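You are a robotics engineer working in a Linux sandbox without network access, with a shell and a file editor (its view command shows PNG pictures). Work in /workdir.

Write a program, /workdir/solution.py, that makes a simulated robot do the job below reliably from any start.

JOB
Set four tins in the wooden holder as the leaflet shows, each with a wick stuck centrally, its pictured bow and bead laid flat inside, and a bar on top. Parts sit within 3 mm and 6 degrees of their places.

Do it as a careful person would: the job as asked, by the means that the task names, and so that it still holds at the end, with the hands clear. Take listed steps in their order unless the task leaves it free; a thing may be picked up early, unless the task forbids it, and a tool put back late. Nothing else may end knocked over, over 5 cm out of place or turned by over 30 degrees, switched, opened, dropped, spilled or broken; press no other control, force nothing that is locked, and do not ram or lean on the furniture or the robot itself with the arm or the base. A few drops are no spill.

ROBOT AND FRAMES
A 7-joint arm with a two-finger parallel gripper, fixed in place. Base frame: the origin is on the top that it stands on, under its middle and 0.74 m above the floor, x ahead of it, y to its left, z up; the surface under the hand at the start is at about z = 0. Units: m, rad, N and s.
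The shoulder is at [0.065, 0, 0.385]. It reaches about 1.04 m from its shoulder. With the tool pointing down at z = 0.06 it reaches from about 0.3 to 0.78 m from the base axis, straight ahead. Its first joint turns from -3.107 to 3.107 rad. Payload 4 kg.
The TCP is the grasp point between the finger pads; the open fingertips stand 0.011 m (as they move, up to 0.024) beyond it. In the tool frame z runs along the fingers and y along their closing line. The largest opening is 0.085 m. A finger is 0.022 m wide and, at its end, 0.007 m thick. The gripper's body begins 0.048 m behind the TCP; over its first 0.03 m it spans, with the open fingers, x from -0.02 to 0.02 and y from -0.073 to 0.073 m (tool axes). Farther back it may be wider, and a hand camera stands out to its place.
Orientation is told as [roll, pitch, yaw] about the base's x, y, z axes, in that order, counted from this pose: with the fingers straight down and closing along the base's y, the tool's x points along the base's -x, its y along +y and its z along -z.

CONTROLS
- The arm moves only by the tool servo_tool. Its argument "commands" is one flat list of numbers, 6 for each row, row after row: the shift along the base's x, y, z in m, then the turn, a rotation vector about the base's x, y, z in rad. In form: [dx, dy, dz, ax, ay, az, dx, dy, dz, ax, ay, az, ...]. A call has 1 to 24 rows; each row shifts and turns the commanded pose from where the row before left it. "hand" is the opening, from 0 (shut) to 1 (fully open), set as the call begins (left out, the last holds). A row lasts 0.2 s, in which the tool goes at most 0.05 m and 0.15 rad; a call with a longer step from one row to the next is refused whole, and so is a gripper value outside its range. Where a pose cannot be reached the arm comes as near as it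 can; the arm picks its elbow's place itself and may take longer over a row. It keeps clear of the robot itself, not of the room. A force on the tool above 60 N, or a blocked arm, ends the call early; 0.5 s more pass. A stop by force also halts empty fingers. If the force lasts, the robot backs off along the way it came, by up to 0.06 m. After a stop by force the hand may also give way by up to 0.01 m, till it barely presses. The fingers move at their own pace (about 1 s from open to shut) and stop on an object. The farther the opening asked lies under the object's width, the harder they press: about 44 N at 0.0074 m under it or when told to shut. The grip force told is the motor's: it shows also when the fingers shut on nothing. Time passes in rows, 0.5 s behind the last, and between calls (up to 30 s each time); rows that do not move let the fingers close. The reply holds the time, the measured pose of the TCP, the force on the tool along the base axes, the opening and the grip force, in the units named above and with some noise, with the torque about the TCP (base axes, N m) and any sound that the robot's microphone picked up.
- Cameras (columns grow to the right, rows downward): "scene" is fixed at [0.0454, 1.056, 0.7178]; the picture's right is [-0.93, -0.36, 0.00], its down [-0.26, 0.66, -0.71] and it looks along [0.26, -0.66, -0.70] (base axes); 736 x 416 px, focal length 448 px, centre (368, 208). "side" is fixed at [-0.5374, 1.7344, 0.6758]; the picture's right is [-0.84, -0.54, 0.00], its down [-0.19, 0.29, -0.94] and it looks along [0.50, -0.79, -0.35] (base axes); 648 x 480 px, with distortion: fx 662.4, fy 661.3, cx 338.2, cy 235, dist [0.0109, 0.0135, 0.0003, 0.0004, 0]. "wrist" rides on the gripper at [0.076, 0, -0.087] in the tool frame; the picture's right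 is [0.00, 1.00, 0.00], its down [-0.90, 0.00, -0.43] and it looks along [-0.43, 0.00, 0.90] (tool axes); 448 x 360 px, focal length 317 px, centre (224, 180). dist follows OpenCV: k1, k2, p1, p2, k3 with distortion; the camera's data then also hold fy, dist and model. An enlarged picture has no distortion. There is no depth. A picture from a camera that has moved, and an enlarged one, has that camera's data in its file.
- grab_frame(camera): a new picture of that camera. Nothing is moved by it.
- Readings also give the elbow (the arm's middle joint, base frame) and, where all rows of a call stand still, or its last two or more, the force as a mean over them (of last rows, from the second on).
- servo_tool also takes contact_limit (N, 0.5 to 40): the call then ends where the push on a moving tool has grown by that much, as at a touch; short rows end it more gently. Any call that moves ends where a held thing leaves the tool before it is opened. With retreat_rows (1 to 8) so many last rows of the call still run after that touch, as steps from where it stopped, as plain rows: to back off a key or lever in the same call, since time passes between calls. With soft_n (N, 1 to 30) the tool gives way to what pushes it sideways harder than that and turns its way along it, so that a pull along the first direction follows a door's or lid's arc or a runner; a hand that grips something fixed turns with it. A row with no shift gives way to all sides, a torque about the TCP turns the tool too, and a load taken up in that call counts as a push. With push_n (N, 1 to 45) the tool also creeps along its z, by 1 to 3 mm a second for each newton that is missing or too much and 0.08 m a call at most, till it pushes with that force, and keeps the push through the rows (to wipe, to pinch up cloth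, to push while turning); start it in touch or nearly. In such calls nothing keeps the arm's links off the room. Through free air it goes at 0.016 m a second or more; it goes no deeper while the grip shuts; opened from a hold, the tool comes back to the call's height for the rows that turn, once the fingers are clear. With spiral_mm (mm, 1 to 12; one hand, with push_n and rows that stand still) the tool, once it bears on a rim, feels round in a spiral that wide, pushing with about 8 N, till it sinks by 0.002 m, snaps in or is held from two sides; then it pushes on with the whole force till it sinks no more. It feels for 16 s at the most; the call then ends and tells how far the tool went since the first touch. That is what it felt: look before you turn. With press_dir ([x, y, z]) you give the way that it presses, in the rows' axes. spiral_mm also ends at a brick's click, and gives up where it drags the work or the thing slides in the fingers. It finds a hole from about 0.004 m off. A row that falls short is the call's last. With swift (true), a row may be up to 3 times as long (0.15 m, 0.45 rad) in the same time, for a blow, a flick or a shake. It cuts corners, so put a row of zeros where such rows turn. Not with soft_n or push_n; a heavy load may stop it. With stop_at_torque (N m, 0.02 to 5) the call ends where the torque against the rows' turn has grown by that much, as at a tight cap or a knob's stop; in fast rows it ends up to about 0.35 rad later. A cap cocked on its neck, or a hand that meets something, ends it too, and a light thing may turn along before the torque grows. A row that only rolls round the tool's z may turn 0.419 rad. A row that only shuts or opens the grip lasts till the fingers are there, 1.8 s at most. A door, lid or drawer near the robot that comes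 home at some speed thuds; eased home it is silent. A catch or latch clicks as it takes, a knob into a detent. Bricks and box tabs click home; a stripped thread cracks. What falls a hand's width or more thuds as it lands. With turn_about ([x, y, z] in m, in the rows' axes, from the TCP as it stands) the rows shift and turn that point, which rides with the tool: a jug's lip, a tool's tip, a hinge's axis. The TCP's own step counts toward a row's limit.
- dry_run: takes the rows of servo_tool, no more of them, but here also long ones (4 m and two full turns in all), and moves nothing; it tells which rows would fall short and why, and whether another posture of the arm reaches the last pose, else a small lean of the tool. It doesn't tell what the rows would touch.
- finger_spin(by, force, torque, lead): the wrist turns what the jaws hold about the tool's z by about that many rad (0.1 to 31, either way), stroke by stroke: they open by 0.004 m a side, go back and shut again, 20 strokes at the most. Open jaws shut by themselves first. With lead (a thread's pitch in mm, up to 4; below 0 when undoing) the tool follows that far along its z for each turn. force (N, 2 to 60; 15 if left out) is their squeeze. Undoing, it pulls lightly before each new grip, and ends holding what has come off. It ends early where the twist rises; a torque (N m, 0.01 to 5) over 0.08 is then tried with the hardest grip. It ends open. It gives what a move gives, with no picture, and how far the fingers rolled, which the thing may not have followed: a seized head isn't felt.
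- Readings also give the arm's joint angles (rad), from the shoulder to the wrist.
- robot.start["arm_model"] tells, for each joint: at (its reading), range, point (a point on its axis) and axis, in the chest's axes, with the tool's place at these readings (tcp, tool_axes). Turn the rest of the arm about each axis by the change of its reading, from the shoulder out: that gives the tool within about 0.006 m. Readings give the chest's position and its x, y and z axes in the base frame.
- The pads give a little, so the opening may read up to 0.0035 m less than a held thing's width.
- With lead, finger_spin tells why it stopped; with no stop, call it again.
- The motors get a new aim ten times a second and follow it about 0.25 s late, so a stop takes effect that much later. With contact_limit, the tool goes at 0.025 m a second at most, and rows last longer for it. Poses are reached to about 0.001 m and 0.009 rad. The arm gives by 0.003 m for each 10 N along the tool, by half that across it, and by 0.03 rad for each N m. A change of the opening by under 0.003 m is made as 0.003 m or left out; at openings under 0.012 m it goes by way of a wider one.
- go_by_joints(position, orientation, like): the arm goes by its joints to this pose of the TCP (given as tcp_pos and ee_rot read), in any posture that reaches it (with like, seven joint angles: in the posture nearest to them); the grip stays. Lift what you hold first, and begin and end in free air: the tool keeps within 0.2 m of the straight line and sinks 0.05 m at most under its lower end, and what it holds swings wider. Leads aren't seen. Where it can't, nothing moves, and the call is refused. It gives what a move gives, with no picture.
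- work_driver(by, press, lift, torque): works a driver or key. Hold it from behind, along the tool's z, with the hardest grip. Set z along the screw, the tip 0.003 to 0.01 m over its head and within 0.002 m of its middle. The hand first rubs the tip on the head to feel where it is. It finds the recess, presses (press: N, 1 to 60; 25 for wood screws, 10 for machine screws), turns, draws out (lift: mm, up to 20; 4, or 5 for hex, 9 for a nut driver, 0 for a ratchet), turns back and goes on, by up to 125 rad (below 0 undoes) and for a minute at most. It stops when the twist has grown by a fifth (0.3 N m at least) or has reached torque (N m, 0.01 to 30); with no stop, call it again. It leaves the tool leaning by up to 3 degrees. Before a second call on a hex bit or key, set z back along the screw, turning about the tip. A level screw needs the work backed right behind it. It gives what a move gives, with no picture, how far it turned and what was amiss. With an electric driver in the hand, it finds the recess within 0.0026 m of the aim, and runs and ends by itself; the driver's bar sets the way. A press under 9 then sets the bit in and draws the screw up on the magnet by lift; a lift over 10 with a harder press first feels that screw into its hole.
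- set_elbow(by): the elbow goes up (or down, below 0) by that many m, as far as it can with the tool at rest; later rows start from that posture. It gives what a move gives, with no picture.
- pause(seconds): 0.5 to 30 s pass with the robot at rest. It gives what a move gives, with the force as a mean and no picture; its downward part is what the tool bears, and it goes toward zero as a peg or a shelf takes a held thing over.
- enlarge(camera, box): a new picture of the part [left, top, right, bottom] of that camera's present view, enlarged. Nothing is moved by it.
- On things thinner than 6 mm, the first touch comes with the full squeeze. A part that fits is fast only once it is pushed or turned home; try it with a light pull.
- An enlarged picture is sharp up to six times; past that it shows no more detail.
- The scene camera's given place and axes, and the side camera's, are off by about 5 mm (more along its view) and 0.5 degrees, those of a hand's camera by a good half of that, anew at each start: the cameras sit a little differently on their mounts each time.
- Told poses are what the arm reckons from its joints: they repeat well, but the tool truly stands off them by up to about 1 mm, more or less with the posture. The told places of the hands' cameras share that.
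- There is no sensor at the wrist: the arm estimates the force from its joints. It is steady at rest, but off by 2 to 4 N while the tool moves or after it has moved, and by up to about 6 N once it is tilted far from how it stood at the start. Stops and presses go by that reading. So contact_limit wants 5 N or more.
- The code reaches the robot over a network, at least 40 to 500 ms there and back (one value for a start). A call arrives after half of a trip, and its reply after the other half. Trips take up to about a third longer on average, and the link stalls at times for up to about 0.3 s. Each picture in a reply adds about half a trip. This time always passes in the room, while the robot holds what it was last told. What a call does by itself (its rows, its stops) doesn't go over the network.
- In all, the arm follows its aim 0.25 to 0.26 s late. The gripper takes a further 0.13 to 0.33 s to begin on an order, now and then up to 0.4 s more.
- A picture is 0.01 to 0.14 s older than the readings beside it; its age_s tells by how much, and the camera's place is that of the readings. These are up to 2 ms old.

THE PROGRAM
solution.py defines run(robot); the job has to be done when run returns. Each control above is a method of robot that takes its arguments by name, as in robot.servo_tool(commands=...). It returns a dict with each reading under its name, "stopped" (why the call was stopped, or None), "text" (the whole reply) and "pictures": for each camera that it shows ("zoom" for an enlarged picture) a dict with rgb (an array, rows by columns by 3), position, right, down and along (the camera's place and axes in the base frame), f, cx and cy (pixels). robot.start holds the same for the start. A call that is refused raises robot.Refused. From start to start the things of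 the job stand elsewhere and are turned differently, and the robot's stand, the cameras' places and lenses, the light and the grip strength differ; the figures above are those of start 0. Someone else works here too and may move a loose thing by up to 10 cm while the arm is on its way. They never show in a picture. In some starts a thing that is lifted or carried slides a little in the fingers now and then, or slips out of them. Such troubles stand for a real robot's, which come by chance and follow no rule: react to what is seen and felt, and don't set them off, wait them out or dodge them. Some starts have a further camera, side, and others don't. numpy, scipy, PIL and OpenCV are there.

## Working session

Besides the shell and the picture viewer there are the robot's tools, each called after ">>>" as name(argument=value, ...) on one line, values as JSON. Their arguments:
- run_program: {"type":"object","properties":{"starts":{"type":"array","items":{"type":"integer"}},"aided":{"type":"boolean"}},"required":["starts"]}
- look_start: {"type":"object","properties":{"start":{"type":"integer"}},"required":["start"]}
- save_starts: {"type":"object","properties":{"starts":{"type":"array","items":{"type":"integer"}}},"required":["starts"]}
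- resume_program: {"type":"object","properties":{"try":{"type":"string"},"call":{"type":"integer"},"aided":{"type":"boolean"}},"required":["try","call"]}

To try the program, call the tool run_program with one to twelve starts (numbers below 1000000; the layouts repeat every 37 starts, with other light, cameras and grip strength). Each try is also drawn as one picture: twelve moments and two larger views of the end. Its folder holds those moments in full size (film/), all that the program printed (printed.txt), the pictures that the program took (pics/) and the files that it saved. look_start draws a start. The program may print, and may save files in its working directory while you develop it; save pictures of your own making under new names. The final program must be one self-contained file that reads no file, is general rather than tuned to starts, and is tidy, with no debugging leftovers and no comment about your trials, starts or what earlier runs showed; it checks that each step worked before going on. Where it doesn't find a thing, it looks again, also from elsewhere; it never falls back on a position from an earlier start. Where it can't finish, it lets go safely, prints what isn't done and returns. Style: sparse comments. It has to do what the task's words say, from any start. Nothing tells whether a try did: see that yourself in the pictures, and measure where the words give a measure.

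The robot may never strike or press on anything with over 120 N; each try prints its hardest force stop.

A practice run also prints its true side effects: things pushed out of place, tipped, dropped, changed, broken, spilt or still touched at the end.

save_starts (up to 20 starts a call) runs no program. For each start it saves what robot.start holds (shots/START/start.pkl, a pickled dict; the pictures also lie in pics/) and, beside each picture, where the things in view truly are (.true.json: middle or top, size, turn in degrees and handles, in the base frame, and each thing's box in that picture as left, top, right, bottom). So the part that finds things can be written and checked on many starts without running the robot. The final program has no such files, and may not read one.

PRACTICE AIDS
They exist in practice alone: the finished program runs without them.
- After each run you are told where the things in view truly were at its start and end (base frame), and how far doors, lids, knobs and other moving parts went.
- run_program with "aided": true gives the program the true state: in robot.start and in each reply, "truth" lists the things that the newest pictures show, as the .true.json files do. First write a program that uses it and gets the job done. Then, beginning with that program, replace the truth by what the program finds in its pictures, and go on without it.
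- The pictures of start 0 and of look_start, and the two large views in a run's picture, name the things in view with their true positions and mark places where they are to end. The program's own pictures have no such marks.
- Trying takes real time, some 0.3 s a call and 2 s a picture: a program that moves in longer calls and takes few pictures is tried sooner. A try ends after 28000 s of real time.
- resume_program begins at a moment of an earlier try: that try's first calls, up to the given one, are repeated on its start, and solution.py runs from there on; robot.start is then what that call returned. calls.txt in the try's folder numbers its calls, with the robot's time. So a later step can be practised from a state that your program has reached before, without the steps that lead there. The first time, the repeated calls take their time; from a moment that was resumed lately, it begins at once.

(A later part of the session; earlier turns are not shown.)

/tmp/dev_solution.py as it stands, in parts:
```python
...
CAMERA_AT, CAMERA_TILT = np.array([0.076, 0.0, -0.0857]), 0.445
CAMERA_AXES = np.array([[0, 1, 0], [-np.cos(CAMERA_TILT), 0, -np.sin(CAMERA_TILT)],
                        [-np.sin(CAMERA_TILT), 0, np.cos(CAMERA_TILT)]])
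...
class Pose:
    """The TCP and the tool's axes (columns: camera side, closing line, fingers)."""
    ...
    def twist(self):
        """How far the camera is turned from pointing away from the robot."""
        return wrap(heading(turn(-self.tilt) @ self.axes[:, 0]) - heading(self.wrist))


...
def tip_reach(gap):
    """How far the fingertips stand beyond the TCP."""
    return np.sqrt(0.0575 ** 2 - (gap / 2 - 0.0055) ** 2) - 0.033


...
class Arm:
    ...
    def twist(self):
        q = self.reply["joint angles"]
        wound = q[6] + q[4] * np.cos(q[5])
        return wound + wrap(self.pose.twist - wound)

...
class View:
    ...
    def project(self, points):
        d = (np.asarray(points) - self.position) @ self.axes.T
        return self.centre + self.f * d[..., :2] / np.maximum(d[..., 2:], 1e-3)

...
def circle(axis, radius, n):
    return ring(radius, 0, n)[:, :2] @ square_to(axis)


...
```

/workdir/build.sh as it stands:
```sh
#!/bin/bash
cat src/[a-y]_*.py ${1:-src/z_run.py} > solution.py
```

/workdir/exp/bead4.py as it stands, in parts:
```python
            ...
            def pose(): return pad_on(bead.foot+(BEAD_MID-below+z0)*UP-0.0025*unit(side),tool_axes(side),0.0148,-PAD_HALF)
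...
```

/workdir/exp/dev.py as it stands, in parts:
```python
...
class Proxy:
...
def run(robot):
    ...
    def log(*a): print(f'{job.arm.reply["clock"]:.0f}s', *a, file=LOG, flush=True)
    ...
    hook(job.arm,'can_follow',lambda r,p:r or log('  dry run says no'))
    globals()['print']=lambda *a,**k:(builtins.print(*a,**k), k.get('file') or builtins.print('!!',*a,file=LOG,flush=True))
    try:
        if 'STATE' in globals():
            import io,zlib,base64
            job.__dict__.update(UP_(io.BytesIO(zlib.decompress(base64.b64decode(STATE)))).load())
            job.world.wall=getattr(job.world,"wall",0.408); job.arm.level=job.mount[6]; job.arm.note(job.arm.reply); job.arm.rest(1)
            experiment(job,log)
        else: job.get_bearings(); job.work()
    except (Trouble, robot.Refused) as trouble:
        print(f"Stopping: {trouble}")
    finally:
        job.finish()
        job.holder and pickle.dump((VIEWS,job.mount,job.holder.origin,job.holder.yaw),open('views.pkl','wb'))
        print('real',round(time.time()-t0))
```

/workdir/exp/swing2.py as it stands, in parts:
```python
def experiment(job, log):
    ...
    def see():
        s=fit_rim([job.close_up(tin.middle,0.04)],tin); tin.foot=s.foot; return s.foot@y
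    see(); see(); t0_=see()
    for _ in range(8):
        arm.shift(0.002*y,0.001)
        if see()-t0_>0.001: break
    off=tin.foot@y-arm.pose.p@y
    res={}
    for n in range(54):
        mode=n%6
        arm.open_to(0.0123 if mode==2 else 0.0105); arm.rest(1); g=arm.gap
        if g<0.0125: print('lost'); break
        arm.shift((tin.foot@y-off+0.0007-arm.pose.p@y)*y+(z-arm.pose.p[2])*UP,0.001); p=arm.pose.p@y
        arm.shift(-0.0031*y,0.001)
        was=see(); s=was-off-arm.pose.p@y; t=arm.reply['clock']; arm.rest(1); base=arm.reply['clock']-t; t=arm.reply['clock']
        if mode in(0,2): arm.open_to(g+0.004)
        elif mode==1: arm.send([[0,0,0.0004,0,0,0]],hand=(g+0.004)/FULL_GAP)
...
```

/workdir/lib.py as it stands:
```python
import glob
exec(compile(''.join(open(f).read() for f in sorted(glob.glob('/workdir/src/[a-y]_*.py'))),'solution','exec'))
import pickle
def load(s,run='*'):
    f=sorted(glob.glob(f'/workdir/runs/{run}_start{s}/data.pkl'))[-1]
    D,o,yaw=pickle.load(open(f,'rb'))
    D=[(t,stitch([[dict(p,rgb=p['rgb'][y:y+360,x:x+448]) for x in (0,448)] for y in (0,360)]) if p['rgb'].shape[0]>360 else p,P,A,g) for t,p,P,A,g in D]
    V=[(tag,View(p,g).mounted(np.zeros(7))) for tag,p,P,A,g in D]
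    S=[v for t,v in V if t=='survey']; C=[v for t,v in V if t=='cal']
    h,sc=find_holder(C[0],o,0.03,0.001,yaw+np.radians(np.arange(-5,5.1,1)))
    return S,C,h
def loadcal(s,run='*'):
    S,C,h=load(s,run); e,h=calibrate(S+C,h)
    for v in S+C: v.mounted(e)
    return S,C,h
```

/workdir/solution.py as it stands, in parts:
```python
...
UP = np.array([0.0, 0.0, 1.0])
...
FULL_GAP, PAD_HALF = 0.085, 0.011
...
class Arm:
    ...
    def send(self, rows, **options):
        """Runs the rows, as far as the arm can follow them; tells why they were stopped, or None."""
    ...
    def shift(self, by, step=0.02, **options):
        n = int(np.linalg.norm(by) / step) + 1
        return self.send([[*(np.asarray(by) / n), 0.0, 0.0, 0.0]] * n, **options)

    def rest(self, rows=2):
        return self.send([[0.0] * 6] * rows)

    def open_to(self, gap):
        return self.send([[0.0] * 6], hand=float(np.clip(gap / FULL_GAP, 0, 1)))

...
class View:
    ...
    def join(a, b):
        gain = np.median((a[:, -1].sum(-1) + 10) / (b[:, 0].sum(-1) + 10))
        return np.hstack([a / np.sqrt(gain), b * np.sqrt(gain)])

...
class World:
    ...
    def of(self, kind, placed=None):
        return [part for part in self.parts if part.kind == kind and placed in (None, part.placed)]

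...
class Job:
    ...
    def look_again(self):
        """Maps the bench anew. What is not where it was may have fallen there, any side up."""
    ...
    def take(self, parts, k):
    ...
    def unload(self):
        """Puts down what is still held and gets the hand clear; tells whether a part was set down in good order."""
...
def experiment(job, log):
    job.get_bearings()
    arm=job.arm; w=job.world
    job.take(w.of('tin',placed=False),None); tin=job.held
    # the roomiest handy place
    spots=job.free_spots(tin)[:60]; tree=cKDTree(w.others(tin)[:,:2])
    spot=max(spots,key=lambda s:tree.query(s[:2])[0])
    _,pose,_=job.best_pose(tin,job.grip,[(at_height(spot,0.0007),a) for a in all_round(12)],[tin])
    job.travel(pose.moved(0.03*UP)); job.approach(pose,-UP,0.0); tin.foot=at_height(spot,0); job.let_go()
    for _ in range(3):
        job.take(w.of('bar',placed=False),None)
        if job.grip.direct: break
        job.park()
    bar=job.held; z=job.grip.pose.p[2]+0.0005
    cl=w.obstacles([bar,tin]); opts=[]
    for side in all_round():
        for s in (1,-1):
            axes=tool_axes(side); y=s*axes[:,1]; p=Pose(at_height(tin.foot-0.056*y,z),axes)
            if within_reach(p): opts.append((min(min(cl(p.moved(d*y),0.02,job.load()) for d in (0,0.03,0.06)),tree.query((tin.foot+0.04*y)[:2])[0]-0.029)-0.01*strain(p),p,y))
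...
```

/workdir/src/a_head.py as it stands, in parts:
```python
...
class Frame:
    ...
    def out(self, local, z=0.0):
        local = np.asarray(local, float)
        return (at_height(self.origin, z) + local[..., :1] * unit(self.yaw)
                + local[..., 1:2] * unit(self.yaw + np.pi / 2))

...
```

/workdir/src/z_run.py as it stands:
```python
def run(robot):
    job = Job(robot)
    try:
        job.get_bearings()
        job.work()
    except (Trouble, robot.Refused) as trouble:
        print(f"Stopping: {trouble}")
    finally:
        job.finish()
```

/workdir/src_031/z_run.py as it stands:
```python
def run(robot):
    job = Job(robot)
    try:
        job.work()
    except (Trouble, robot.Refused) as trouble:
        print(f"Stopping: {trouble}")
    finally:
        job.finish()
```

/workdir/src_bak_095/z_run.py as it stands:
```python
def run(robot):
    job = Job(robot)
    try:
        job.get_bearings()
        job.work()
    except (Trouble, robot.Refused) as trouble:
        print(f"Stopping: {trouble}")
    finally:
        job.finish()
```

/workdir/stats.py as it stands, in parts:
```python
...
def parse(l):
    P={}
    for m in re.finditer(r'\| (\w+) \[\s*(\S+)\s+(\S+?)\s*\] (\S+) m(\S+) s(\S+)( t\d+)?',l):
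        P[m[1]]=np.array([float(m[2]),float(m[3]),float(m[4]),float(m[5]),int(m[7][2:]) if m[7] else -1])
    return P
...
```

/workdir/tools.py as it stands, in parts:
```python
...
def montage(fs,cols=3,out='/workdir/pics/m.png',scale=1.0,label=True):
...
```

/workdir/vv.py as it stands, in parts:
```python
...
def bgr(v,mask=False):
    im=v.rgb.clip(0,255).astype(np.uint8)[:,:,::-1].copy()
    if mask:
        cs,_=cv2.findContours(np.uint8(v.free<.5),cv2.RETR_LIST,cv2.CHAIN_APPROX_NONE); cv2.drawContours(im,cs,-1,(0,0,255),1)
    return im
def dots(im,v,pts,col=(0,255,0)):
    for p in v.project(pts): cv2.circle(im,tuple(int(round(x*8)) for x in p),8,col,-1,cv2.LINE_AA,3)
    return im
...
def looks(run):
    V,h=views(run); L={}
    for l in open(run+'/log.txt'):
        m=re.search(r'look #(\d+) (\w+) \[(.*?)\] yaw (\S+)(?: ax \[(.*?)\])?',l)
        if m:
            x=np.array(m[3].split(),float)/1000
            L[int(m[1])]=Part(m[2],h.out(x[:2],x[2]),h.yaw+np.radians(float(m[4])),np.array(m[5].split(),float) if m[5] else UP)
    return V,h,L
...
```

```bash
cd /workdir; python - <<'E'
s=open('exp/swing2.py').read()
a=s.index("    for n in range(54):")
s=s[:a]+'''    CMD=[0.0,0.0065,0.0125,0.0105,0.0105,0.0105]
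    for n in range(48):
        mode=n%6; ask=0.004
        arm.open_to(CMD[mode]); arm.rest(1); g=arm.gap
        if g<0.011: print('lost'); break
        arm.shift((tin.foot@y-off+0.0007-arm.pose.p@y)*y+(z-arm.pose.p[2])*UP,0.001); p=arm.pose.p@y
        arm.shift(-(ask/2+0.0013)*y,0.001)
        was=see(); s=was-off-arm.pose.p@y; t=arm.reply['clock']
        h=(g+ask)/FULL_GAP
        if mode<3: arm.open_to(g+ask)
        elif mode==3: arm.send([[0,0,0.0003,0,0,0]],hand=h,contact_limit=30)
        elif mode==4: arm.send([[0.0]*6],hand=h,soft_n=30)
        else: arm.send([[0.0]*6]*8,hand=h,swift=True)
        t=arm.reply['clock']-t; a=arm.gap; arm.rest(3); b=arm.gap
        d=see()-was
        txt=f"{g*1e3:.1f}+{(b-g)*1e3:.1f}/{t:.1f}s c{(s-(b-g)/2)*1e3:.1f}:{d*1000:.1f}"+'*'*int(d>0.0003)
        res.setdefault(mode,[]).append(txt)
    for m in res: log('R',m,CMD[m],' | '.join(res[m]))
    arm.open_to(0.02); arm.shift(0.05*UP)
'''
open('exp/swing5.py','w').write(s)
E
./build.sh exp/dev.py; sed -i 's/        else: job.get_bearings(); job.work()/        else: experiment(job,log)/' solution.py; cat exp/swing5.py >> solution.py; python -c "import ast;ast.parse(open('solution.py').read())"; head -c 600 runs/103_start0/calls.txt; sed -n 300,318p runs/103_start0/calls.txt | cut -c1-150
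```

```text
1 1.4 s servo_tool
2 2.4 s servo_tool
3 7.9 s servo_tool
4 8.9 s servo_tool
5 9.2 s enlarge
6 9.7 s enlarge
7 10.1 s enlarge
8 10.6 s enlarge
9 14.8 s servo_tool
10 15.9 s servo_tool
11 16.2 s enlarge
12 16.7 s enlarge
13 17.2 s enlarge
14 17.6 s enlarge
15 21.5 s servo_tool
16 22.6 s servo_tool
17 22.9 s enlarge
18 23.4 s enlarge
19 23.9 s enlarge
20 24.4 s enlarge
21 27.7 s servo_tool
22 28.7 s servo_tool
23 29.0 s enlarge
24 29.5 s enlarge
25 30.0 s enlarge
26 30.5 s enlarge
27 34.1 s servo_tool
28 35.2 s servo_tool
29 35.5 s enlarge
30 36.0 s enlarge
31 36.5 s enlarge
32 37.0 s enlarge
33 300 421.2 s servo_tool
301 422.9 s servo_tool
302 423.2 s enlarge
303 424.4 s servo_tool
304 425.8 s servo_tool
305 427.2 s servo_tool
306 427.5 s enlarge
307 429.1 s servo_tool
308 430.1 s servo_tool
309 432.0 s servo_tool
310 433.8 s servo_tool
311 434.1 s enlarge
312 435.3 s servo_tool
313 436.7 s servo_tool
314 438.1 s servo_tool
315 438.5 s enlarge
316 440.0 s servo_tool
317 441.2 s servo_tool
318 443.0 s servo_tool
```

>>> run_program(starts=[0,14], aided=true)

```text
start 0: the program ran to its end; ended at 217 s after 140 calls; force stops 0; side effects: none; picture: runs/105_start0/film.png
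truly, at the start (base frame, m): unwicked tin middle [0.212, 0.672, 0.013], turned -129.0 degrees; tabbed wick middle [0.19, 0.301, 0.027], turned -136.0 degrees; puffy black bow middle [0.251, 0.247, 0.008], turned -80.0 degrees; large yellow bead middle [0.209, 0.201, 0.011], turned -90.0 degrees; wick bar middle [0.468, 0.701, 0.006], turned 145.0 degrees; unwicked tin middle [0.073, 0.474, 0.013], turned 24.0 degrees; tabbed wick middle [0.37, 0.261, 0.027], turned 70.0 degrees; puffy red bow middle [0.167, 0.247, 0.008], turned -105.0 degrees; large green bead middle [0.293, 0.201, 0.011], turned -90.0 degrees; wick bar middle [0.348, 0.554, 0.006], turned -97.0 degrees; unwicked tin middle [0.39, 0.443, 0.013], turned 142.0 degrees; tabbed wick middle [0.391, 0.089, 0.027], turned -164.0 degrees; puffy blue bow middle [0.293, 0.247, 0.008], turned -90.0 degrees; large pink bead middle [0.167, 0.201, 0.011], turned -90.0 degrees; wick bar middle [0.25, 0.568, 0.006], turned 98.0 degrees; unwicked tin middle [0.072, 0.671, 0.013], turned -63.0 degrees
truly, at the end (base frame, m): unwicked tin middle [0.212, 0.672, 0.013], turned -129.0 degrees; puffy black bow middle [0.251, 0.247, 0.008], turned -80.0 degrees; large yellow bead middle [0.209, 0.201, 0.011], turned -90.0 degrees; wick bar middle [0.468, 0.701, 0.006], turned 145.0 degrees; unwicked tin middle [0.073, 0.474, 0.013], turned 24.0 degrees; tabbed wick middle [0.37, 0.261, 0.027], turned 70.0 degrees; puffy red bow middle [0.167, 0.247, 0.008], turned -105.0 degrees; large green bead middle [0.293, 0.201, 0.011], turned -90.0 degrees; wick bar middle [0.348, 0.554, 0.006], turned -97.0 degrees; unwicked tin middle [0.39, 0.443, 0.013], turned 142.0 degrees; tabbed wick middle [0.391, 0.089, 0.027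], turned -164.0 degrees; puffy blue bow middle [0.293, 0.247, 0.008], turned -90.0 degrees; large pink bead middle [0.167, 0.201, 0.011], turned -90.0 degrees; wick bar middle [0.25, 0.568, 0.006], turned 98.0 degrees; unwicked tin middle [0.132, 0.731, 0.013], turned -57.0 degrees; puffy purple bow middle [0.209, 0.247, 0.008], turned -70.0 degrees
Stopping: the grip on a tin failed
Not done: tin 1, tin 2, tin 3, tin 4, wick 1, wick 2, wick 3, wick 4, bow 1, bow 2, bow 3, bow 4, bead 1, bead 2, bead 3, bead 4, bar 1, bar 2, bar 3, bar 4
real 93

start 14: the program ran to its end; ended at 156 s after 137 calls; force stops 0; side effects: none; picture: runs/105_start14/film.png
truly, at the start (base frame, m): unwicked tin middle [0.047, 0.62, 0.013], turned 115.0 degrees; tabbed wick middle [0.336, 0.468, 0.027], turned 153.0 degrees; puffy black bow middle [0.238, 0.354, 0.008], turned -76.0 degrees; large yellow bead middle [0.199, 0.304, 0.011], turned -86.0 degrees; wick bar middle [0.447, 0.789, 0.006], turned -23.0 degrees; unwicked tin middle [0.229, 0.656, 0.013], turned 42.0 degrees; tabbed wick middle [0.363, 0.386, 0.027], turned -54.0 degrees; puffy red bow middle [0.154, 0.347, 0.008], turned -101.0 degrees; large green bead middle [0.283, 0.311, 0.011], turned -86.0 degrees; wick bar middle [0.342, 0.763, 0.006], turned 145.0 degrees; unwicked tin middle [0.23, 0.765, 0.013], turned 118.0 degrees; tabbed wick middle [0.347, 0.285, 0.027], turned 100.0 degrees; puffy blue bow middle [0.28, 0.357, 0.008], turned -86.0 degrees; large pink bead middle [0.157, 0.301, 0.011], turned -86.0 degrees; wick bar middle [0.366, 0.687, 0.006], turned 176.0 degrees; unwicked tin middle [0.064, 0.795, 0.013], turned -168.0 degrees
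truly, at the end (base frame, m): unwicked tin middle [0.047, 0.62, 0.013], turned 115.0 degrees; puffy black bow middle [0.238, 0.354, 0.008], turned -76.0 degrees; large yellow bead middle [0.199, 0.304, 0.011], turned -86.0 degrees; wick bar middle [0.447, 0.789, 0.006], turned -23.0 degrees; unwicked tin middle [0.142, 0.686, 0.013], turned 45.0 degrees; tabbed wick middle [0.363, 0.386, 0.027], turned -54.0 degrees; puffy red bow middle [0.154, 0.347, 0.008], turned -101.0 degrees; large green bead middle [0.283, 0.311, 0.011], turned -86.0 degrees; wick bar middle [0.342, 0.763, 0.006], turned 145.0 degrees; unwicked tin middle [0.23, 0.765, 0.013], turned 118.0 degrees; tabbed wick middle [0.347, 0.285, 0.027], turned 100.0 degrees; puffy blue bow middle [0.28, 0.357, 0.008], turned -86.0 degrees; large pink bead middle [0.157, 0.301, 0.011], turned -86.0 degrees; wick bar middle [0.366, 0.687, 0.006], turned 176.0 degrees; unwicked tin middle [0.064, 0.795, 0.013], turned -168.0 degrees; tabbed wick middle [0.395, 0.435, 0.027], turned -131.0 degrees
Stopping: a tin is not where it was
Not done: tin 1, tin 2, tin 3, tin 4, wick 1, wick 2, wick 3, wick 4, bow 1, bow 2, bow 3, bow 4, bead 1, bead 2, bead 3, bead 4, bar 1, bar 2, bar 3, bar 4
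real 78
```

```bash
cd /workdir; grep -h " R " runs/105_start*/log.txt
```

```text
(no output)
```

```bash
cd /workdir; python - <<'E'
s=open('exp/swing5.py').read()
s=s.replace("""    job.take(w.of('tin',placed=False),None); tin=job.held
""","""    def take(kind):
        for _ in range(3):
            try: return job.take(w.of(kind,placed=False),None)
            except Trouble: job.unload(); job.look_again()
    take('tin'); tin=job.held
""").replace("job.take(w.of('bar',placed=False),None)","take('bar')")
open('exp/swing5.py','w').write(s)
E
./build.sh exp/dev.py; sed -i 's/        else: job.get_bearings(); job.work()/        else: experiment(job,log)/' solution.py; cat exp/swing5.py >> solution.py; python -c "import ast;ast.parse(open('solution.py').read())"
```

```text
(no output)
```

>>> run_program(starts=[0,14], aided=true)

```text
start 0: the program ran to its end; ended at 753 s after 564 calls; force stops 0; side effects: none; picture: runs/106_start0/film.png
truly, at the start (base frame, m): unwicked tin middle [0.212, 0.672, 0.013], turned -129.0 degrees; tabbed wick middle [0.19, 0.301, 0.027], turned -136.0 degrees; puffy black bow middle [0.251, 0.247, 0.008], turned -80.0 degrees; large yellow bead middle [0.209, 0.201, 0.011], turned -90.0 degrees; wick bar middle [0.468, 0.701, 0.006], turned 145.0 degrees; unwicked tin middle [0.073, 0.474, 0.013], turned 24.0 degrees; tabbed wick middle [0.37, 0.261, 0.027], turned 70.0 degrees; puffy red bow middle [0.167, 0.247, 0.008], turned -105.0 degrees; large green bead middle [0.293, 0.201, 0.011], turned -90.0 degrees; wick bar middle [0.348, 0.554, 0.006], turned -97.0 degrees; unwicked tin middle [0.39, 0.443, 0.013], turned 142.0 degrees; tabbed wick middle [0.391, 0.089, 0.027], turned -164.0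 degrees; puffy blue bow middle [0.293, 0.247, 0.008], turned -90.0 degrees; large pink bead middle [0.167, 0.201, 0.011], turned -90.0 degrees; wick bar middle [0.25, 0.568, 0.006], turned 98.0 degrees; unwicked tin middle [0.072, 0.671, 0.013], turned -63.0 degrees
truly, at the end (base frame, m): unwicked tin middle [0.212, 0.672, 0.013], turned -129.0 degrees; tabbed wick middle [0.19, 0.301, 0.027], turned -136.0 degrees; puffy black bow middle [0.251, 0.247, 0.008], turned -80.0 degrees; large yellow bead middle [0.209, 0.201, 0.011], turned -90.0 degrees; wick bar middle [0.468, 0.701, 0.006], turned 145.0 degrees; unwicked tin middle [0.073, 0.474, 0.013], turned 24.0 degrees; tabbed wick middle [0.37, 0.261, 0.027], turned 70.0 degrees; puffy red bow middle [0.167, 0.247, 0.008], turned -105.0 degrees; large green bead middle [0.293, 0.201, 0.011], turned -90.0 degrees; wick bar middle [-0.041, 0.361, 0.006], turned -90.0 degrees; unwicked tin middle [0.39, 0.443, 0.013], turned 142.0 degrees; tabbed wick middle [0.391, 0.089, 0.027], turned -164.0 degrees; puffy blue bow middle [0.293, 0.247, 0.008], turned -90.0 degrees; large pink bead middle [0.167, 0.201, 0.011], turned -90.0 degrees; wick bar middle [0.25, 0.568, 0.006], turned 98.0 degrees; unwicked tin middle [-0.094, 0.361, 0.013], turned -68.0 degrees
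Not done: tin 1, tin 2, tin 3, tin 4, wick 1, wick 2, wick 3, wick 4, bow 1, bow 2, bow 3, bow 4, bead 1, bead 2, bead 3, bead 4, bar 1, bar 2, bar 3, bar 4
real 326

start 14: the program ran to its end; ended at 591 s after 570 calls; force stops 0; side effects: none; picture: runs/106_start14/film.png
truly, at the start (base frame, m): unwicked tin middle [0.047, 0.62, 0.013], turned 115.0 degrees; tabbed wick middle [0.336, 0.468, 0.027], turned 153.0 degrees; puffy black bow middle [0.238, 0.354, 0.008], turned -76.0 degrees; large yellow bead middle [0.199, 0.304, 0.011], turned -86.0 degrees; wick bar middle [0.447, 0.789, 0.006], turned -23.0 degrees; unwicked tin middle [0.229, 0.656, 0.013], turned 42.0 degrees; tabbed wick middle [0.363, 0.386, 0.027], turned -54.0 degrees; puffy red bow middle [0.154, 0.347, 0.008], turned -101.0 degrees; large green bead middle [0.283, 0.311, 0.011], turned -86.0 degrees; wick bar middle [0.342, 0.763, 0.006], turned 145.0 degrees; unwicked tin middle [0.23, 0.765, 0.013], turned 118.0 degrees; tabbed wick middle [0.347, 0.285, 0.027], turned 100.0 degrees; puffy blue bow middle [0.28, 0.357, 0.008], turned -86.0 degrees; large pink bead middle [0.157, 0.301, 0.011], turned -86.0 degrees; wick bar middle [0.366, 0.687, 0.006], turned 176.0 degrees; unwicked tin middle [0.064, 0.795, 0.013], turned -168.0 degrees
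truly, at the end (base frame, m): unwicked tin middle [0.047, 0.62, 0.013], turned 115.0 degrees; puffy black bow middle [0.238, 0.354, 0.008], turned -76.0 degrees; large yellow bead middle [0.199, 0.304, 0.011], turned -86.0 degrees; wick bar middle [0.447, 0.789, 0.006], turned -23.0 degrees; unwicked tin middle [-0.065, 0.463, 0.013], turned 66.0 degrees; tabbed wick middle [0.363, 0.386, 0.027], turned -54.0 degrees; puffy red bow middle [0.154, 0.347, 0.008], turned -101.0 degrees; large green bead middle [0.283, 0.311, 0.011], turned -86.0 degrees; wick bar middle [0.342, 0.763, 0.006], turned 145.0 degrees; unwicked tin middle [0.23, 0.765, 0.013], turned 118.0 degrees; tabbed wick middle [0.347, 0.285, 0.027], turned 100.0 degrees; puffy blue bow middle [0.28, 0.357, 0.008], turned -86.0 degrees; large pink bead middle [0.157, 0.301, 0.011], turned -86.0 degrees; wick bar middle [0.366, 0.687, 0.006], turned 176.0 degrees; unwicked tin middle [0.064, 0.795, 0.013], turned -168.0 degrees; tabbed wick middle [0.395, 0.435, 0.027], turned -131.0 degrees
Not done: tin 1, tin 2, tin 3, tin 4, wick 1, wick 2, wick 3, wick 4, bow 1, bow 2, bow 3, bow 4, bead 1, bead 2, bead 3, bead 4, bar 1, bar 2, bar 3, bar 4
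real 284
```

```bash
cd /workdir; grep -h " R " runs/106_start*/log.txt
```

```text
747s R 0 0.0 14.0+4.4/2.2s c1.6:1.7* | 14.0+4.4/1.9s c0.6:-0.0 | 14.0+4.4/1.9s c1.3:-0.3 | 14.0+4.4/2.2s c0.6:1.7* | 14.0+4.4/1.9s c0.9:-0.0 | 14.0+4.4/1.8s c-1.0:0.1 | 14.0+4.4/2.0s c1.0:0.1 | 14.0+4.4/2.2s c1.4:1.6*
747s R 1 0.0065 14.0+4.4/2.2s c1.5:1.6* | 14.0+4.4/2.3s c0.6:1.0* | 14.0+4.4/2.2s c1.0:2.0* | 14.0+4.4/1.9s c0.5:-0.0 | 14.0+4.4/2.3s c1.1:1.7* | 14.0+4.4/1.9s c0.5:0.1 | 14.0+4.4/1.7s c1.0:0.1 | 14.0+4.4/1.9s c0.6:1.5*
747s R 2 0.0125 14.0+3.6/2.2s c0.1:1.7* | 14.0+3.6/2.0s c2.1:-0.1 | 14.0+3.6/1.9s c1.5:-0.1 | 14.0+3.6/2.3s c1.4:-0.0 | 14.0+3.6/2.1s c0.0:1.8* | 14.0+3.6/2.0s c0.8:2.5* | 14.0+3.6/2.0s c1.9:-0.0 | 14.0+3.6/2.3s c1.6:1.9*
747s R 3 0.0105 14.0+3.6/2.1s c1.0:2.3* | 14.0+3.6/1.9s c0.9:-0.2 | 14.0+3.6/1.9s c1.7:0.0 | 14.0+3.6/2.2s c1.6:0.3 | 14.0+3.6/1.9s c1.0:1.6* | 14.0+3.6/1.9s c1.3:0.0 | 14.0+3.6/1.9s c1.0:1.7* | 14.0+3.6/2.2s c1.4:0.2
747s R 4 0.0105 14.0+3.6/1.9s c1.4:-0.0 | 14.0+3.6/2.2s c-0.1:2.1* | 14.0+3.6/1.9s c1.5:0.0 | 14.0+3.6/2.1s c0.8:2.1* | 14.0+3.6/2.2s c-0.4:2.2* | 14.0+3.6/1.9s c1.9:-0.1 | 14.0+3.6/1.8s c1.9:0.1 | 14.0+3.6/2.2s c1.9:1.9*
747s R 5 0.0105 14.0+3.6/3.3s c1.2:0.1 | 14.0+3.6/3.4s c1.6:-0.1 | 14.0+3.6/3.1s c1.6:-0.0 | 14.0+3.6/3.3s c-0.3:1.6* | 14.0+3.6/3.3s c2.2:0.1 | 14.0+3.6/3.3s c1.4:0.0 | 14.0+3.6/3.3s c1.3:-0.1 | 14.0+3.6/3.3s c0.7:0.1
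586s R 0 0.0 14.0+4.3/1.6s c1.5:1.6* | 14.0+4.3/1.4s c0.9:-0.2 | 14.0+4.3/1.3s c0.8:-0.0 | 14.0+4.3/1.5s c1.0:0.1 | 14.0+4.3/1.6s c0.7:2.1* | 14.0+4.3/1.7s c1.1:0.6* | 14.0+4.3/1.3s c1.0:-0.1 | 14.0+4.3/1.7s c1.1:0.8*
586s R 1 0.0065 14.0+4.3/1.6s c0.2:0.2 | 14.0+4.3/1.3s c0.6:0.0 | 14.0+4.3/1.3s c0.7:0.0 | 14.0+4.3/1.8s c1.4:1.7* | 14.0+4.3/1.1s c1.0:-0.1 | 14.0+4.3/1.4s c1.1:-0.0 | 14.0+4.3/1.3s c0.7:0.0 | 14.0+4.3/1.7s c-0.5:1.6*
586s R 2 0.0125 14.0+3.5/1.6s c1.9:0.7* | 14.0+3.5/1.3s c-0.5:-0.1 | 14.0+3.5/1.6s c1.4:0.0 | 14.0+3.5/1.3s c0.7:-0.3 | 14.0+3.5/1.4s c1.1:0.1 | 14.0+3.5/1.3s c1.4:0.1 | 14.0+3.5/1.3s c0.8:0.0 | 14.0+3.5/1.7s c1.5:1.9*
586s R 3 0.0105 14.0+3.5/1.4s c2.2:-0.1 | 14.0+3.5/1.6s c1.3:0.4* | 14.0+3.5/1.4s c1.4:-0.0 | 14.0+3.5/1.5s c1.6:2.0* | 14.0+3.5/1.6s c1.2:2.3* | 14.0+3.5/1.3s c1.1:0.4* | 14.0+3.5/1.3s c-0.2:0.2 | 14.0+3.5/1.6s c1.5:-0.1
586s R 4 0.0105 14.0+3.5/1.4s c-0.4:1.0* | 14.0+3.5/1.6s c2.0:-0.1 | 14.0+3.5/1.6s c-0.9:2.4* | 14.0+3.5/1.1s c1.7:-0.1 | 14.0+3.5/1.7s c0.5:1.7* | 14.0+3.5/1.3s c1.1:-0.1 | 14.0+3.5/1.3s c1.5:1.8* | 14.0+3.5/1.6s c0.1:3.1*
586s R 5 0.0105 14.0+3.5/2.8s c2.7:-0.1 | 14.0+3.5/2.5s c1.0:2.0* | 14.0+3.5/2.7s c1.3:0.1 | 14.0+3.5/2.5s c1.8:1.4* | 14.0+3.5/2.6s c2.2:1.4* | 14.0+3.5/2.7s c-0.9:0.0 | 14.0+3.5/2.6s c1.7:0.6* | 14.0+3.5/2.5s c-0.9:0.2
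```

```bash
cd /workdir; cat vv.py | head -40; sed -n 1,75p src/c_view.py; grep -n "look #.* bead" runs/095_start1[468]/log.txt | cut -c1-140 | head -8
```

```text
from lib import *
from tools import *
def views(run):
    V,mount,o,yaw=pickle.load(open(run+'/views.pkl','rb'))
    return Lazy(V,mount),Frame(o,yaw)
class Lazy:
    def __init__(s,V,m): s.V,s.m=V,m
    def __len__(s): return len(s.V)
    def __getitem__(s,k): return mk(s.V[k],s.m)
def mk(v,mount):
    rgb,told,f,c,gap=v
    return View(dict(rgb=rgb,position=told[0],right=told[1][0],down=told[1][1],along=told[1][2],f=f,cx=c[0]+.5,cy=c[1]+.5),gap).mounted(mount)
def survey(run,n=1):
    V,mount,o,yaw=pickle.load(open(f'{run}/survey{n}.pkl','rb'))
    return [mk(v,mount) for v in V],Frame(o,yaw)
def bgr(v,mask=False):
    im=v.rgb.clip(0,255).astype(np.uint8)[:,:,::-1].copy()
    if mask:
        cs,_=cv2.findContours(np.uint8(v.free<.5),cv2.RETR_LIST,cv2.CHAIN_APPROX_NONE); cv2.drawContours(im,cs,-1,(0,0,255),1)
    return im
def dots(im,v,pts,col=(0,255,0)):
    for p in v.project(pts): cv2.circle(im,tuple(int(round(x*8)) for x in p),8,col,-1,cv2.LINE_AA,3)
    return im
import re
np.set_printoptions(suppress=True,precision=2,linewidth=200)
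def looks(run):
    V,h=views(run); L={}
    for l in open(run+'/log.txt'):
        m=re.search(r'look #(\d+) (\w+) \[(.*?)\] yaw (\S+)(?: ax \[(.*?)\])?',l)
        if m:
            x=np.array(m[3].split(),float)/1000
            L[int(m[1])]=Part(m[2],h.out(x[:2],x[2]),h.yaw+np.radians(float(m[4])),np.array(m[5].split(),float) if m[5] else UP)
    return V,h,L
def show(run,ks,cols=3,scale=1.0,marks=True):
    V,h,L=looks(run); ims=[]
    for k in ks:
        im=bgr(V[k],marks)
        if k in L and marks: dots(im,V[k],body_points(L[k]))
        cv2.putText(im,str(k),(3,14),0,.5,(0,255,255)); ims.append(im)
    montage(ims,cols,scale=scale)
# ---------------------------------------------------------------- pictures

class View:
    """A picture with its camera; for the hand's camera also the opening of the fingers."""

    def __init__(self, picture, gap=None):
        self.rgb = np.asarray(picture["rgb"], np.float32)
        self.told = np.array(picture["position"], float), np.array([picture[k] for k in ("right", "down", "along")], float)
        self.position, self.axes = self.told
        self.f, self.centre = picture["f"], np.array([picture["cx"], picture["cy"]]) - 0.5
        self.gap = gap
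        self.free = np.ones(self.rgb.shape[:2], np.float32)

    def mounted(self, error):
        """Allows for the camera sitting off its told place, and masks the fingers and the robot's stand."""
        position, axes = self.told[0] - error[6] * UP, self.told[1]
        self.position, self.axes = position + error[:3] @ axes, turn(error[3:6]).T @ axes
        tool = Pose(position - axes.T @ CAMERA_AXES @ CAMERA_AT, axes.T @ CAMERA_AXES)
        self.free[:] = 1
        for low, high in finger_boxes(self.gap):
            self.hide(tool.out(corners(low, high)))
        stand = corners(*STAND)
        if ((stand - self.position) @ self.axes[2]).min() > 0.02:
            self.hide(stand)
        return self

    def hide(self, points):
        self.free[self.outline(points)] = 0

    def project(self, points):
        d = (np.asarray(points) - self.position) @ self.axes.T
        return self.centre + self.f * d[..., :2] / np.maximum(d[..., 2:], 1e-3)

    def ray_to(self, pixel, z):
        ray = np.append((np.asarray(pixel) - self.centre) / self.f, 1.0) @ self.axes
        return self.position + ray * (z - self.position[2]) / ray[2]

    def scale(self, point):
        """Pixels to the metre at a point."""
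        return self.f / max((point - self.position) @ self.axes[2], 1e-3)

    def outline(self, points):
        hull = cv2.convexHull(np.clip(self.project(points) * 8, -2e5, 2e5).astype(np.int32))
        return cv2.fillConvexPoly(np.zeros(self.free.shape, np.uint8), hull, 1, shift=3) > 0

    def sample(self, points, image=None):
        image = self.rgb if image is None else image
        pixels = np.clip(self.project(points), -9, 9e3).astype(np.float32)
        flat = pixels.reshape(-1, pixels.shape[-2], 2)
        values = cv2.remap(np.asarray(image, np.float32), flat, None, cv2.INTER_LINEAR)
        return values.reshape(pixels.shape[:-1] + image.shape[2:])

    def sees(self, points):
        return self.sample(points, self.free) > 0.99

    def warp(self, grid, z, image):
        """The image laid on a level grid at the height z."""
        first, across, down = grid.place(0, 0, z), grid.place(1, 0, z), grid.place(0, 1, z)
        lens = np.array([[self.f, 0, self.centre[0]], [0, self.f, self.centre[1]], [0, 0, 1]])
        matrix = lens @ self.axes @ np.column_stack([across - first, down - first, first - self.position])
        return cv2.warpPerspective(np.asarray(image, np.float32), matrix, grid.shape[::-1],
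                                   flags=cv2.INTER_LINEAR | cv2.WARP_INVERSE_MAP)

    @cached_property
    def tone(self):
        """Brightness and two colour ratios, as logarithms: shade and exposure change only the first."""
        r, g, b = np.moveaxis(np.log(cv2.GaussianBlur(self.rgb, (0, 0), 0.7) + 10), -1, 0)
        return np.dstack([(r + g + b) / 3, r - g, b - g])


def stitch(tiles):
    """One picture from two rows of two, with their exposures evened out."""
    def join(a, b):
        gain = np.median((a[:, -1].sum(-1) + 10) / (b[:, 0].sum(-1) + 10))
        return np.hstack([a / np.sqrt(gain), b * np.sqrt(gain)])
runs/095_start14/log.txt:270:987s   look #131 bead [ -78.67 -198.4     4.  ] yaw 179.1 sc 0.96 d [-0.83  1.21] 0.0 TRUE [ -79.72 -199.98   1
runs/095_start14/log.txt:274:999s   look #133 bead [-60.33  42.17  72.  ] yaw 104.0 sc 0.94 d [ 0.68 -0.38] 0.0 TRUE [-61.72  42.02  79.  ] 
runs/095_start14/log.txt:277:1021s   look #136 bead [ -36.41 -195.16    4.  ] yaw -98.0 sc 0.93 d [-0.31  1.23] 0.0 TRUE [ -37.72 -196.98   
runs/095_start14/log.txt:281:1035s   look #138 bead [31.84 43.81 71.7 ] yaw -158.3 sc 0.91 d [0.12 0.02] 0.0 TRUE [30.28 43.02 78.  ] yaw -5
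runs/095_start14/log.txt:284:1066s   look #141 bead [  47.27 -188.92    4.  ] yaw -152.7 sc 0.95 d [-0.77  1.19] 0.0 TRUE [  46.28 -189.98  
runs/095_start14/log.txt:288:1078s   look #143 bead [ 33.9  -44.16  71.66] yaw 134.3 sc 0.93 d [ 1.08 -0.77] 0.0 TRUE [ 32.28 -44.98  78.  ]
runs/095_start14/log.txt:291:1100s   look #146 bead [   5.47 -191.99    4.  ] yaw -135.2 sc 0.93 d [-0.54  1.21] 0.0 
runs/095_start14/log.txt:295:1114s   look #148 bead [-58.34 -43.22  71.84] yaw 165.1 sc 0.93 d [ 0.46 -0.44] 0.0 
```

```bash
cd /workdir; python - <<'E'
from vv import *
import re
ims=[]
for run in ('095_start14','095_start16','095_start18','094_start1'):
    V,h,L=looks('runs/'+run)
    ks=[k for k,p in L.items() if p.kind=='bead' and p.foot[2]>0.05][:2]
    for k in ks:
        v=V[k]; im=bgr(v)
        position, axes = v.told[0], v.told[1]
        mount=V.m
        tool = Pose(position-mount[6]*UP - axes.T @ CAMERA_AXES @ CAMERA_AT, axes.T @ CAMERA_AXES)
        t=tip_reach(v.gap)
        pts=[[x,s*(v.gap/2+y),t] for x in (-0.011,0.011) for s in (1,-1) for y in (0,0.007)]
        dots(im,v,tool.out(pts))
        cv2.putText(im,run+' %d'%k,(3,14),0,.5,(0,255,255)); ims.append(im)
montage(ims,4,scale=0.8)
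E
grep -n "def montage" -A8 tools.py
```

```text
9:def montage(fs,cols=3,out='/workdir/pics/m.png',scale=1.0,label=True):
10-    ims=[]
11-    for f in fs:
12-        im=cv2.imread(f) if isinstance(f,str) else f
13-        im=im.copy()
14-        if scale!=1: im=cv2.resize(im,None,fx=scale,fy=scale,interpolation=cv2.INTER_AREA if scale<1 else cv2.INTER_CUBIC)
15-        if label and isinstance(f,str): cv2.putText(im,f.split('/')[-1][:-4],(3,12),0,0.4,(0,255,255),1)
16-        ims.append(im)
17-    h=max(i.shape[0] for i in ims); w=max(i.shape[1] for i in ims)Traceback (most recent call last):
  File "<stdin>", line 5, in <module>
  File "/workdir/vv.py", line 27, in looks
    V,h=views(run); L={}
        ~~~~~^^^^^
  File "/workdir/vv.py", line 4, in views
    V,mount,o,yaw=pickle.load(open(run+'/views.pkl','rb'))
                              ~~~~^^^^^^^^^^^^^^^^^^^^^^^
FileNotFoundError: [Errno 2] No such file or directory: 'runs/094_start1/views.pkl'
```

```bash
cd /workdir; ls runs/{088,094,095,101}*/views.pkl | tr '\n' ' '; python - <<'E'
from vv import *
import re
ims=[]
for run in ('095_start14','095_start16','095_start18','101_start21'):
    V,h,L=looks('runs/'+run)
    ks=[k for k,p in L.items() if p.kind=='bead' and p.foot[2]>0.05][:2]
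    for k in ks:
        v=V[k]; im=bgr(v)
        position, axes = v.told[0], v.told[1]
        mount=V.m
        tool = Pose(position-mount[6]*UP - axes.T @ CAMERA_AXES @ CAMERA_AT, axes.T @ CAMERA_AXES)
        t=tip_reach(v.gap)
        pts=[[x,s*(v.gap/2+y),t] for x in (-0.011,0.011) for s in (1,-1) for y in (0,0.007)]
        for p in v.project(tool.out(pts)): cv2.circle(im,tuple(int(round(x)) for x in p),3,(0,255,0),-1)
        cv2.putText(im,run+' %d'%k,(3,14),0,.5,(0,255,255)); ims.append(im)
montage(ims,4,scale=0.8)
E
```

```text
runs/088_start1/views.pkl runs/088_start14/views.pkl runs/088_start16/views.pkl runs/088_start19/views.pkl runs/088_start2/views.pkl runs/088_start4/views.pkl runs/094_start14/views.pkl runs/094_start16/views.pkl runs/094_start18/views.pkl runs/094_start19/views.pkl runs/094_start4/views.pkl runs/094_start7/views.pkl runs/095_start1/views.pkl runs/095_start14/views.pkl runs/095_start16/views.pkl runs/095_start18/views.pkl runs/095_start4/views.pkl runs/095_start7/views.pkl runs/101_start20/views.pkl runs/101_start21/views.pkl runs/101_start22/views.pkl runs/101_start23/views.pkl runs/101_start24/views.pkl runs/101_start25/views.pkl 
```

View /workdir/pics/m.png

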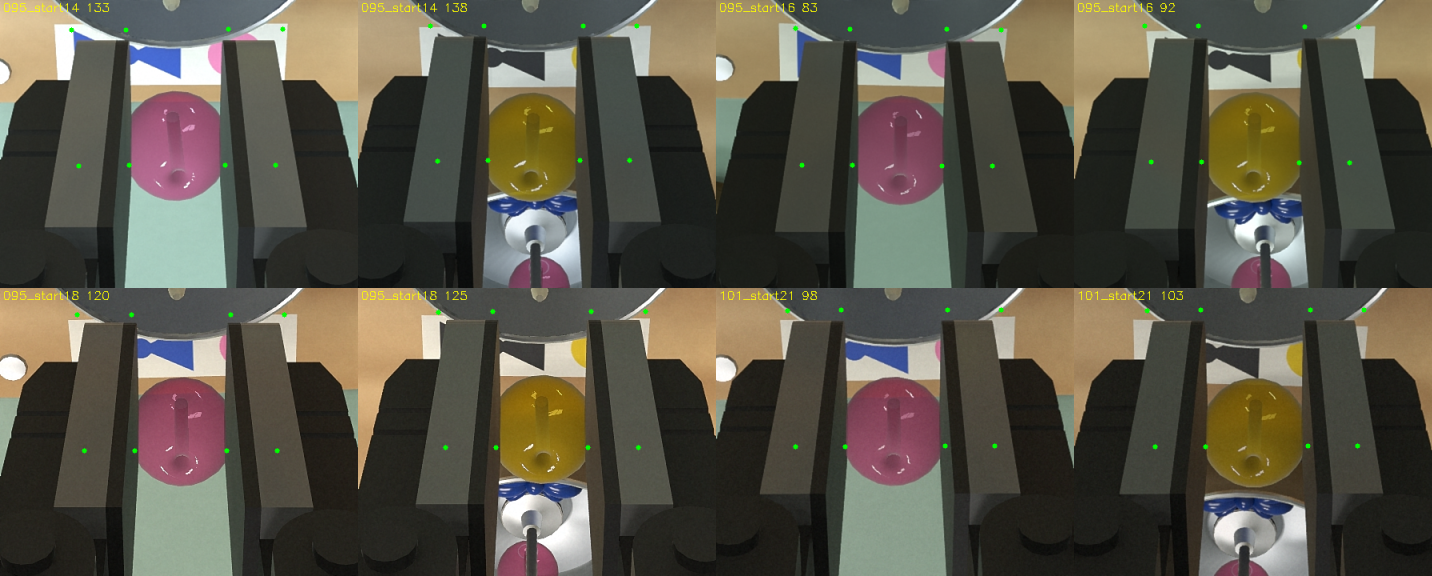

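```bash
cd /workdir; cat > brief <<'E'
#!/bin/bash
# brief RUN START FROM TO [width]: no stock lists
SKIP=${SKIP:-'glide|feel|look #|took|STOP|mount|STOCK'} ./cl $1 $2 $3 $4 ${5:-150} | grep -vE '^ (tin|bar|bead|bow|wick) ' | sed 's/ yaw [-0-9.]* ax \[ *-*0\. -*0\. 1\. *\]//; s/ cost 0.0//; s/ twist.*//; s/ sc [01]\.[0-9]*//'
E
chmod +x brief; ./brief 101 25 350 2700 | head -90; grep -A12 STOCK runs/101_start25/log.txt | grep wick | head -4
```

```text
389s lifts True
398s I #27 0 | tin [ 0.92 -0.63] m0.37 | wick [-0.8 -0.14] m0.60
398s W centre 0 
455s I #33 0 | tin [-0.34 -0.56] m0.22 | wick [-1.59 0.03] m0.53
455s PLAN 1 wick [ 90.6 -194.12 4. ] yaw -0.0 ax [-0.01 -0. 1. ]
534s lifts False
596s I #61 1 | tin [-0.06 0.51] m0.17 | wick [-1.56 0.62] m0.56
596s W press_again 1 
630s lifts True 0.004
639s I #66 1 | tin [0.53 0.45] m0.23 | wick [-1.15 1.2 ] m0.61
639s PLAN 2 wick [-169.7 -113.47 0. ]
718s lifts True
727s I #82 2 | tin [-0.74 0.07] m0.25 | wick [-1.64 -0.1 ] m0.55
727s W withdraw 2 ('wick',)
727s PLAN 2 wick [ 44.36 -43.1 8. ]
794s lifts True
803s I #94 2 | tin [-0.34 -0.44] m0.19 | wick [-2.48 0.42] m0.84
803s PLAN 3 wick [ 157.4 -248.04 0. ] yaw -0.0 ax [-0.01 0. 1. ]
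871s lifts True
880s I #106 3 | tin [0.29 0.65] m0.24 | wick [-1.81 0.84] m0.70
880s PLAN 0 bow [ 57.23 -153.21 4. ] yaw 0.0
924s I #111 0 | tin [ 0.32 -0.96] m0.34 | wick [-1.59 -0.48] m0.66 | bow [11.01 -1.14] -0.6 m0.89
924s PLAN 1 bow [ 15.52 -153.34 4. ] yaw 9.8
961s I #116 1 | tin [0.81 0. ] m0.27 | wick [-1.09 0.77] m0.68 | bow [11.58 -0.41] -1.2 m0.90
961s W centre 1 
993s I #121 1 | tin [-0.4 -0.27] m0.16 | wick [-2.18 0.38] m0.74 | bow [12.14 -0.82] -2.1 m1.16
993s W drag 1 
1016s I #123 1 | tin [-0.51 -0.19] m0.18 | wick [-2.31 0.43] m0.78 | bow [10.97 0.05] -0.1 m0.83
1016s W press_again 1 
1056s lifts True 0.004
1065s I #128 1 | tin [0.1 0.42] m0.14 | wick [-1.71 1.19] m0.69 | bow [11.85 0.7 ] -0.2 m0.97
1065s W drag 1 
1086s I #130 1 | tin [-0.1 0.19] m0.07 | wick [-1.88 1.01] m0.71 | bow [11.43 0.96] -0.4 m0.89
1086s W press_again 1 
1118s lifts False 0.004
1128s I #135 1 | tin [-0.12 0.36] m0.13 | wick [-1.98 1.71] m0.87 | bow [11.71 1.15] -0.3 m0.98
1128s W press_again 1 
1158s lifts False 0.004
1168s I #140 1 | tin [-0.13 0.43] m0.15 | wick [-2.16 1.95] m0.97 | bow [11.68 1.2 ] -0.2 m0.98
1168s W press_again 1 
1199s lifts False 0.004
1209s I #145 1 | tin [0.25 0.61] m0.22 | wick [-1.9 2.54] m1.06 | bow [12.18 1.51] 0.4 m1.15
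1209s W press_again 1 
1238s lifts False 0.004
1243s W withdraw 1 ('wick', 'bow')
1248s I #150 1 LITTER | tin [0.15 0.57] m0.20
1248s PLAN 1 wick [42.91 45.86 8. ]
1295s lifts True
1304s I #158 1 LITTER | tin [0.5 0.56] m0.25 | wick [-1.53 -0.08] m0.71
1304s W tip_out 1 
1304s PLAN None tin [46.5 43.56 6. ] yaw -0.0 direct False lean [-27. -27. 0.]
1322s W withdraw 1 ('tin', 'wick', 'bow', 'bead', 'bar')
1441s I #160 1 | tin [0.52 0.53] m0.25 | wick [-1.65 -0.19] m0.76
1441s W press_again 1 
1479s lifts True 0.004
1491s I #165 1 | tin [0.3 0.52] m0.20 | wick [-1.68 0.18] m0.67
1510s W examined bow [-136.31 -91.46 0. ] yaw 44.0 flat True [0. 0. 1.] 
1510s PLAN 1 bow [-136.31 -91.46 0. ] yaw 44.0
1552s I #173 1 | tin [0.63 0.16] m0.22 | wick [-1.33 -0.17] m0.66 | bow [12.1 0. ] 0.5 m1.01
1552s W drag 1 
1573s I #175 1 | tin [ 0.21 -0.45] m0.17 | wick [-1.77 -0.67] m0.66 | bow [11.62 0.28] 0.4 m0.88
1573s W press_again 1 
1609s lifts False 0.004
1619s I #180 1 | tin [ 0.32 -0.48] m0.19 | wick [-1.29 0.31] m0.60 | bow [12.41 0.35] 0.7 m1.12
1619s W press_again 1 
1650s lifts False 0.004
1660s I #185 1 | tin [ 0.18 -0.11] m0.07 | wick [-1.5 0.67] m0.62 | bow [12.27 0.71] 0.7 m1.09
1660s W press_again 1 
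1708s lifts False 0.004
1718s I #190 1 | tin [ 0.15 -0.16] m0.07 | wick [-1.95 0.99] m0.80 | bow [12.86 0.75] 0.7 m1.27
1718s W press_again 1 
1757s lifts True 0.004
1766s I #195 1 | tin [0.89 0.35] m0.32 | wick [-1.12 1.52] m0.77 | bow [13.62 1. ] -0.2 m1.53
1766s W drag 1 
1789s I #197 1 | tin [0.47 0.16] m0.17 | wick [-1.57 1.56] m0.82 | bow [11.76 0.68] -0.3 m0.94
1789s W press_again 1 
1818s lifts False 0.004
1824s W withdraw 1 ('wick', 'bow')
1829s I #202 1 LITTER | tin [0.27 0.12] m0.10
1829s PLAN 1 wick [43.68 44.96 8. ]
1890s lifts False
1934s I #222 1 LITTER | tin [0.66 0.06] m0.22 | wick [-1.39 0.5 ] m0.70
1934s W tip_out 1 
1934s PLAN None tin [46.66 43.06 6. ] yaw -0.0 direct False lean [ 0. 38. -0.]
1956s W withdraw 1 ('tin', 'wick', 'bow', 'bead', 'bar')
!! wick 2: the wick is not in its place
2101s W withdraw 1 ('wick', 'bow', 'bead', 'bar')
2221s I #226 1 | tin [0.33 0.85] m0.30
2221s PLAN 1 wick [-213.4 -53.95 4.44] yaw 41.1 ax [ 0.75 0.66 -0.04] cost 1.5 direct False
2230s PLAN 1 wick [-212.68 -53.61 6.28] yaw 41.5 ax [ 0.74 0.66 -0.1 ] cost -0.5 direct False rights True lean [-32. 37. 0.]
    wick [-169.7  -113.48    0.  ] yaw -0.0 ax [-0. -0.  1.] sc 0.98 
    wick [103.42 -91.95   0.  ] yaw -0.0 ax [-0.01  0.01  1.  ] sc 0.92 
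    wick [ 157.4  -248.04    0.  ] yaw -0.0 ax [-0.01  0.    1.  ] sc 0.92 
    wick [  90.61 -194.13    4.  ] yaw -0.0 ax [-0.01 -0.    1.  ] sc 0.86 
```

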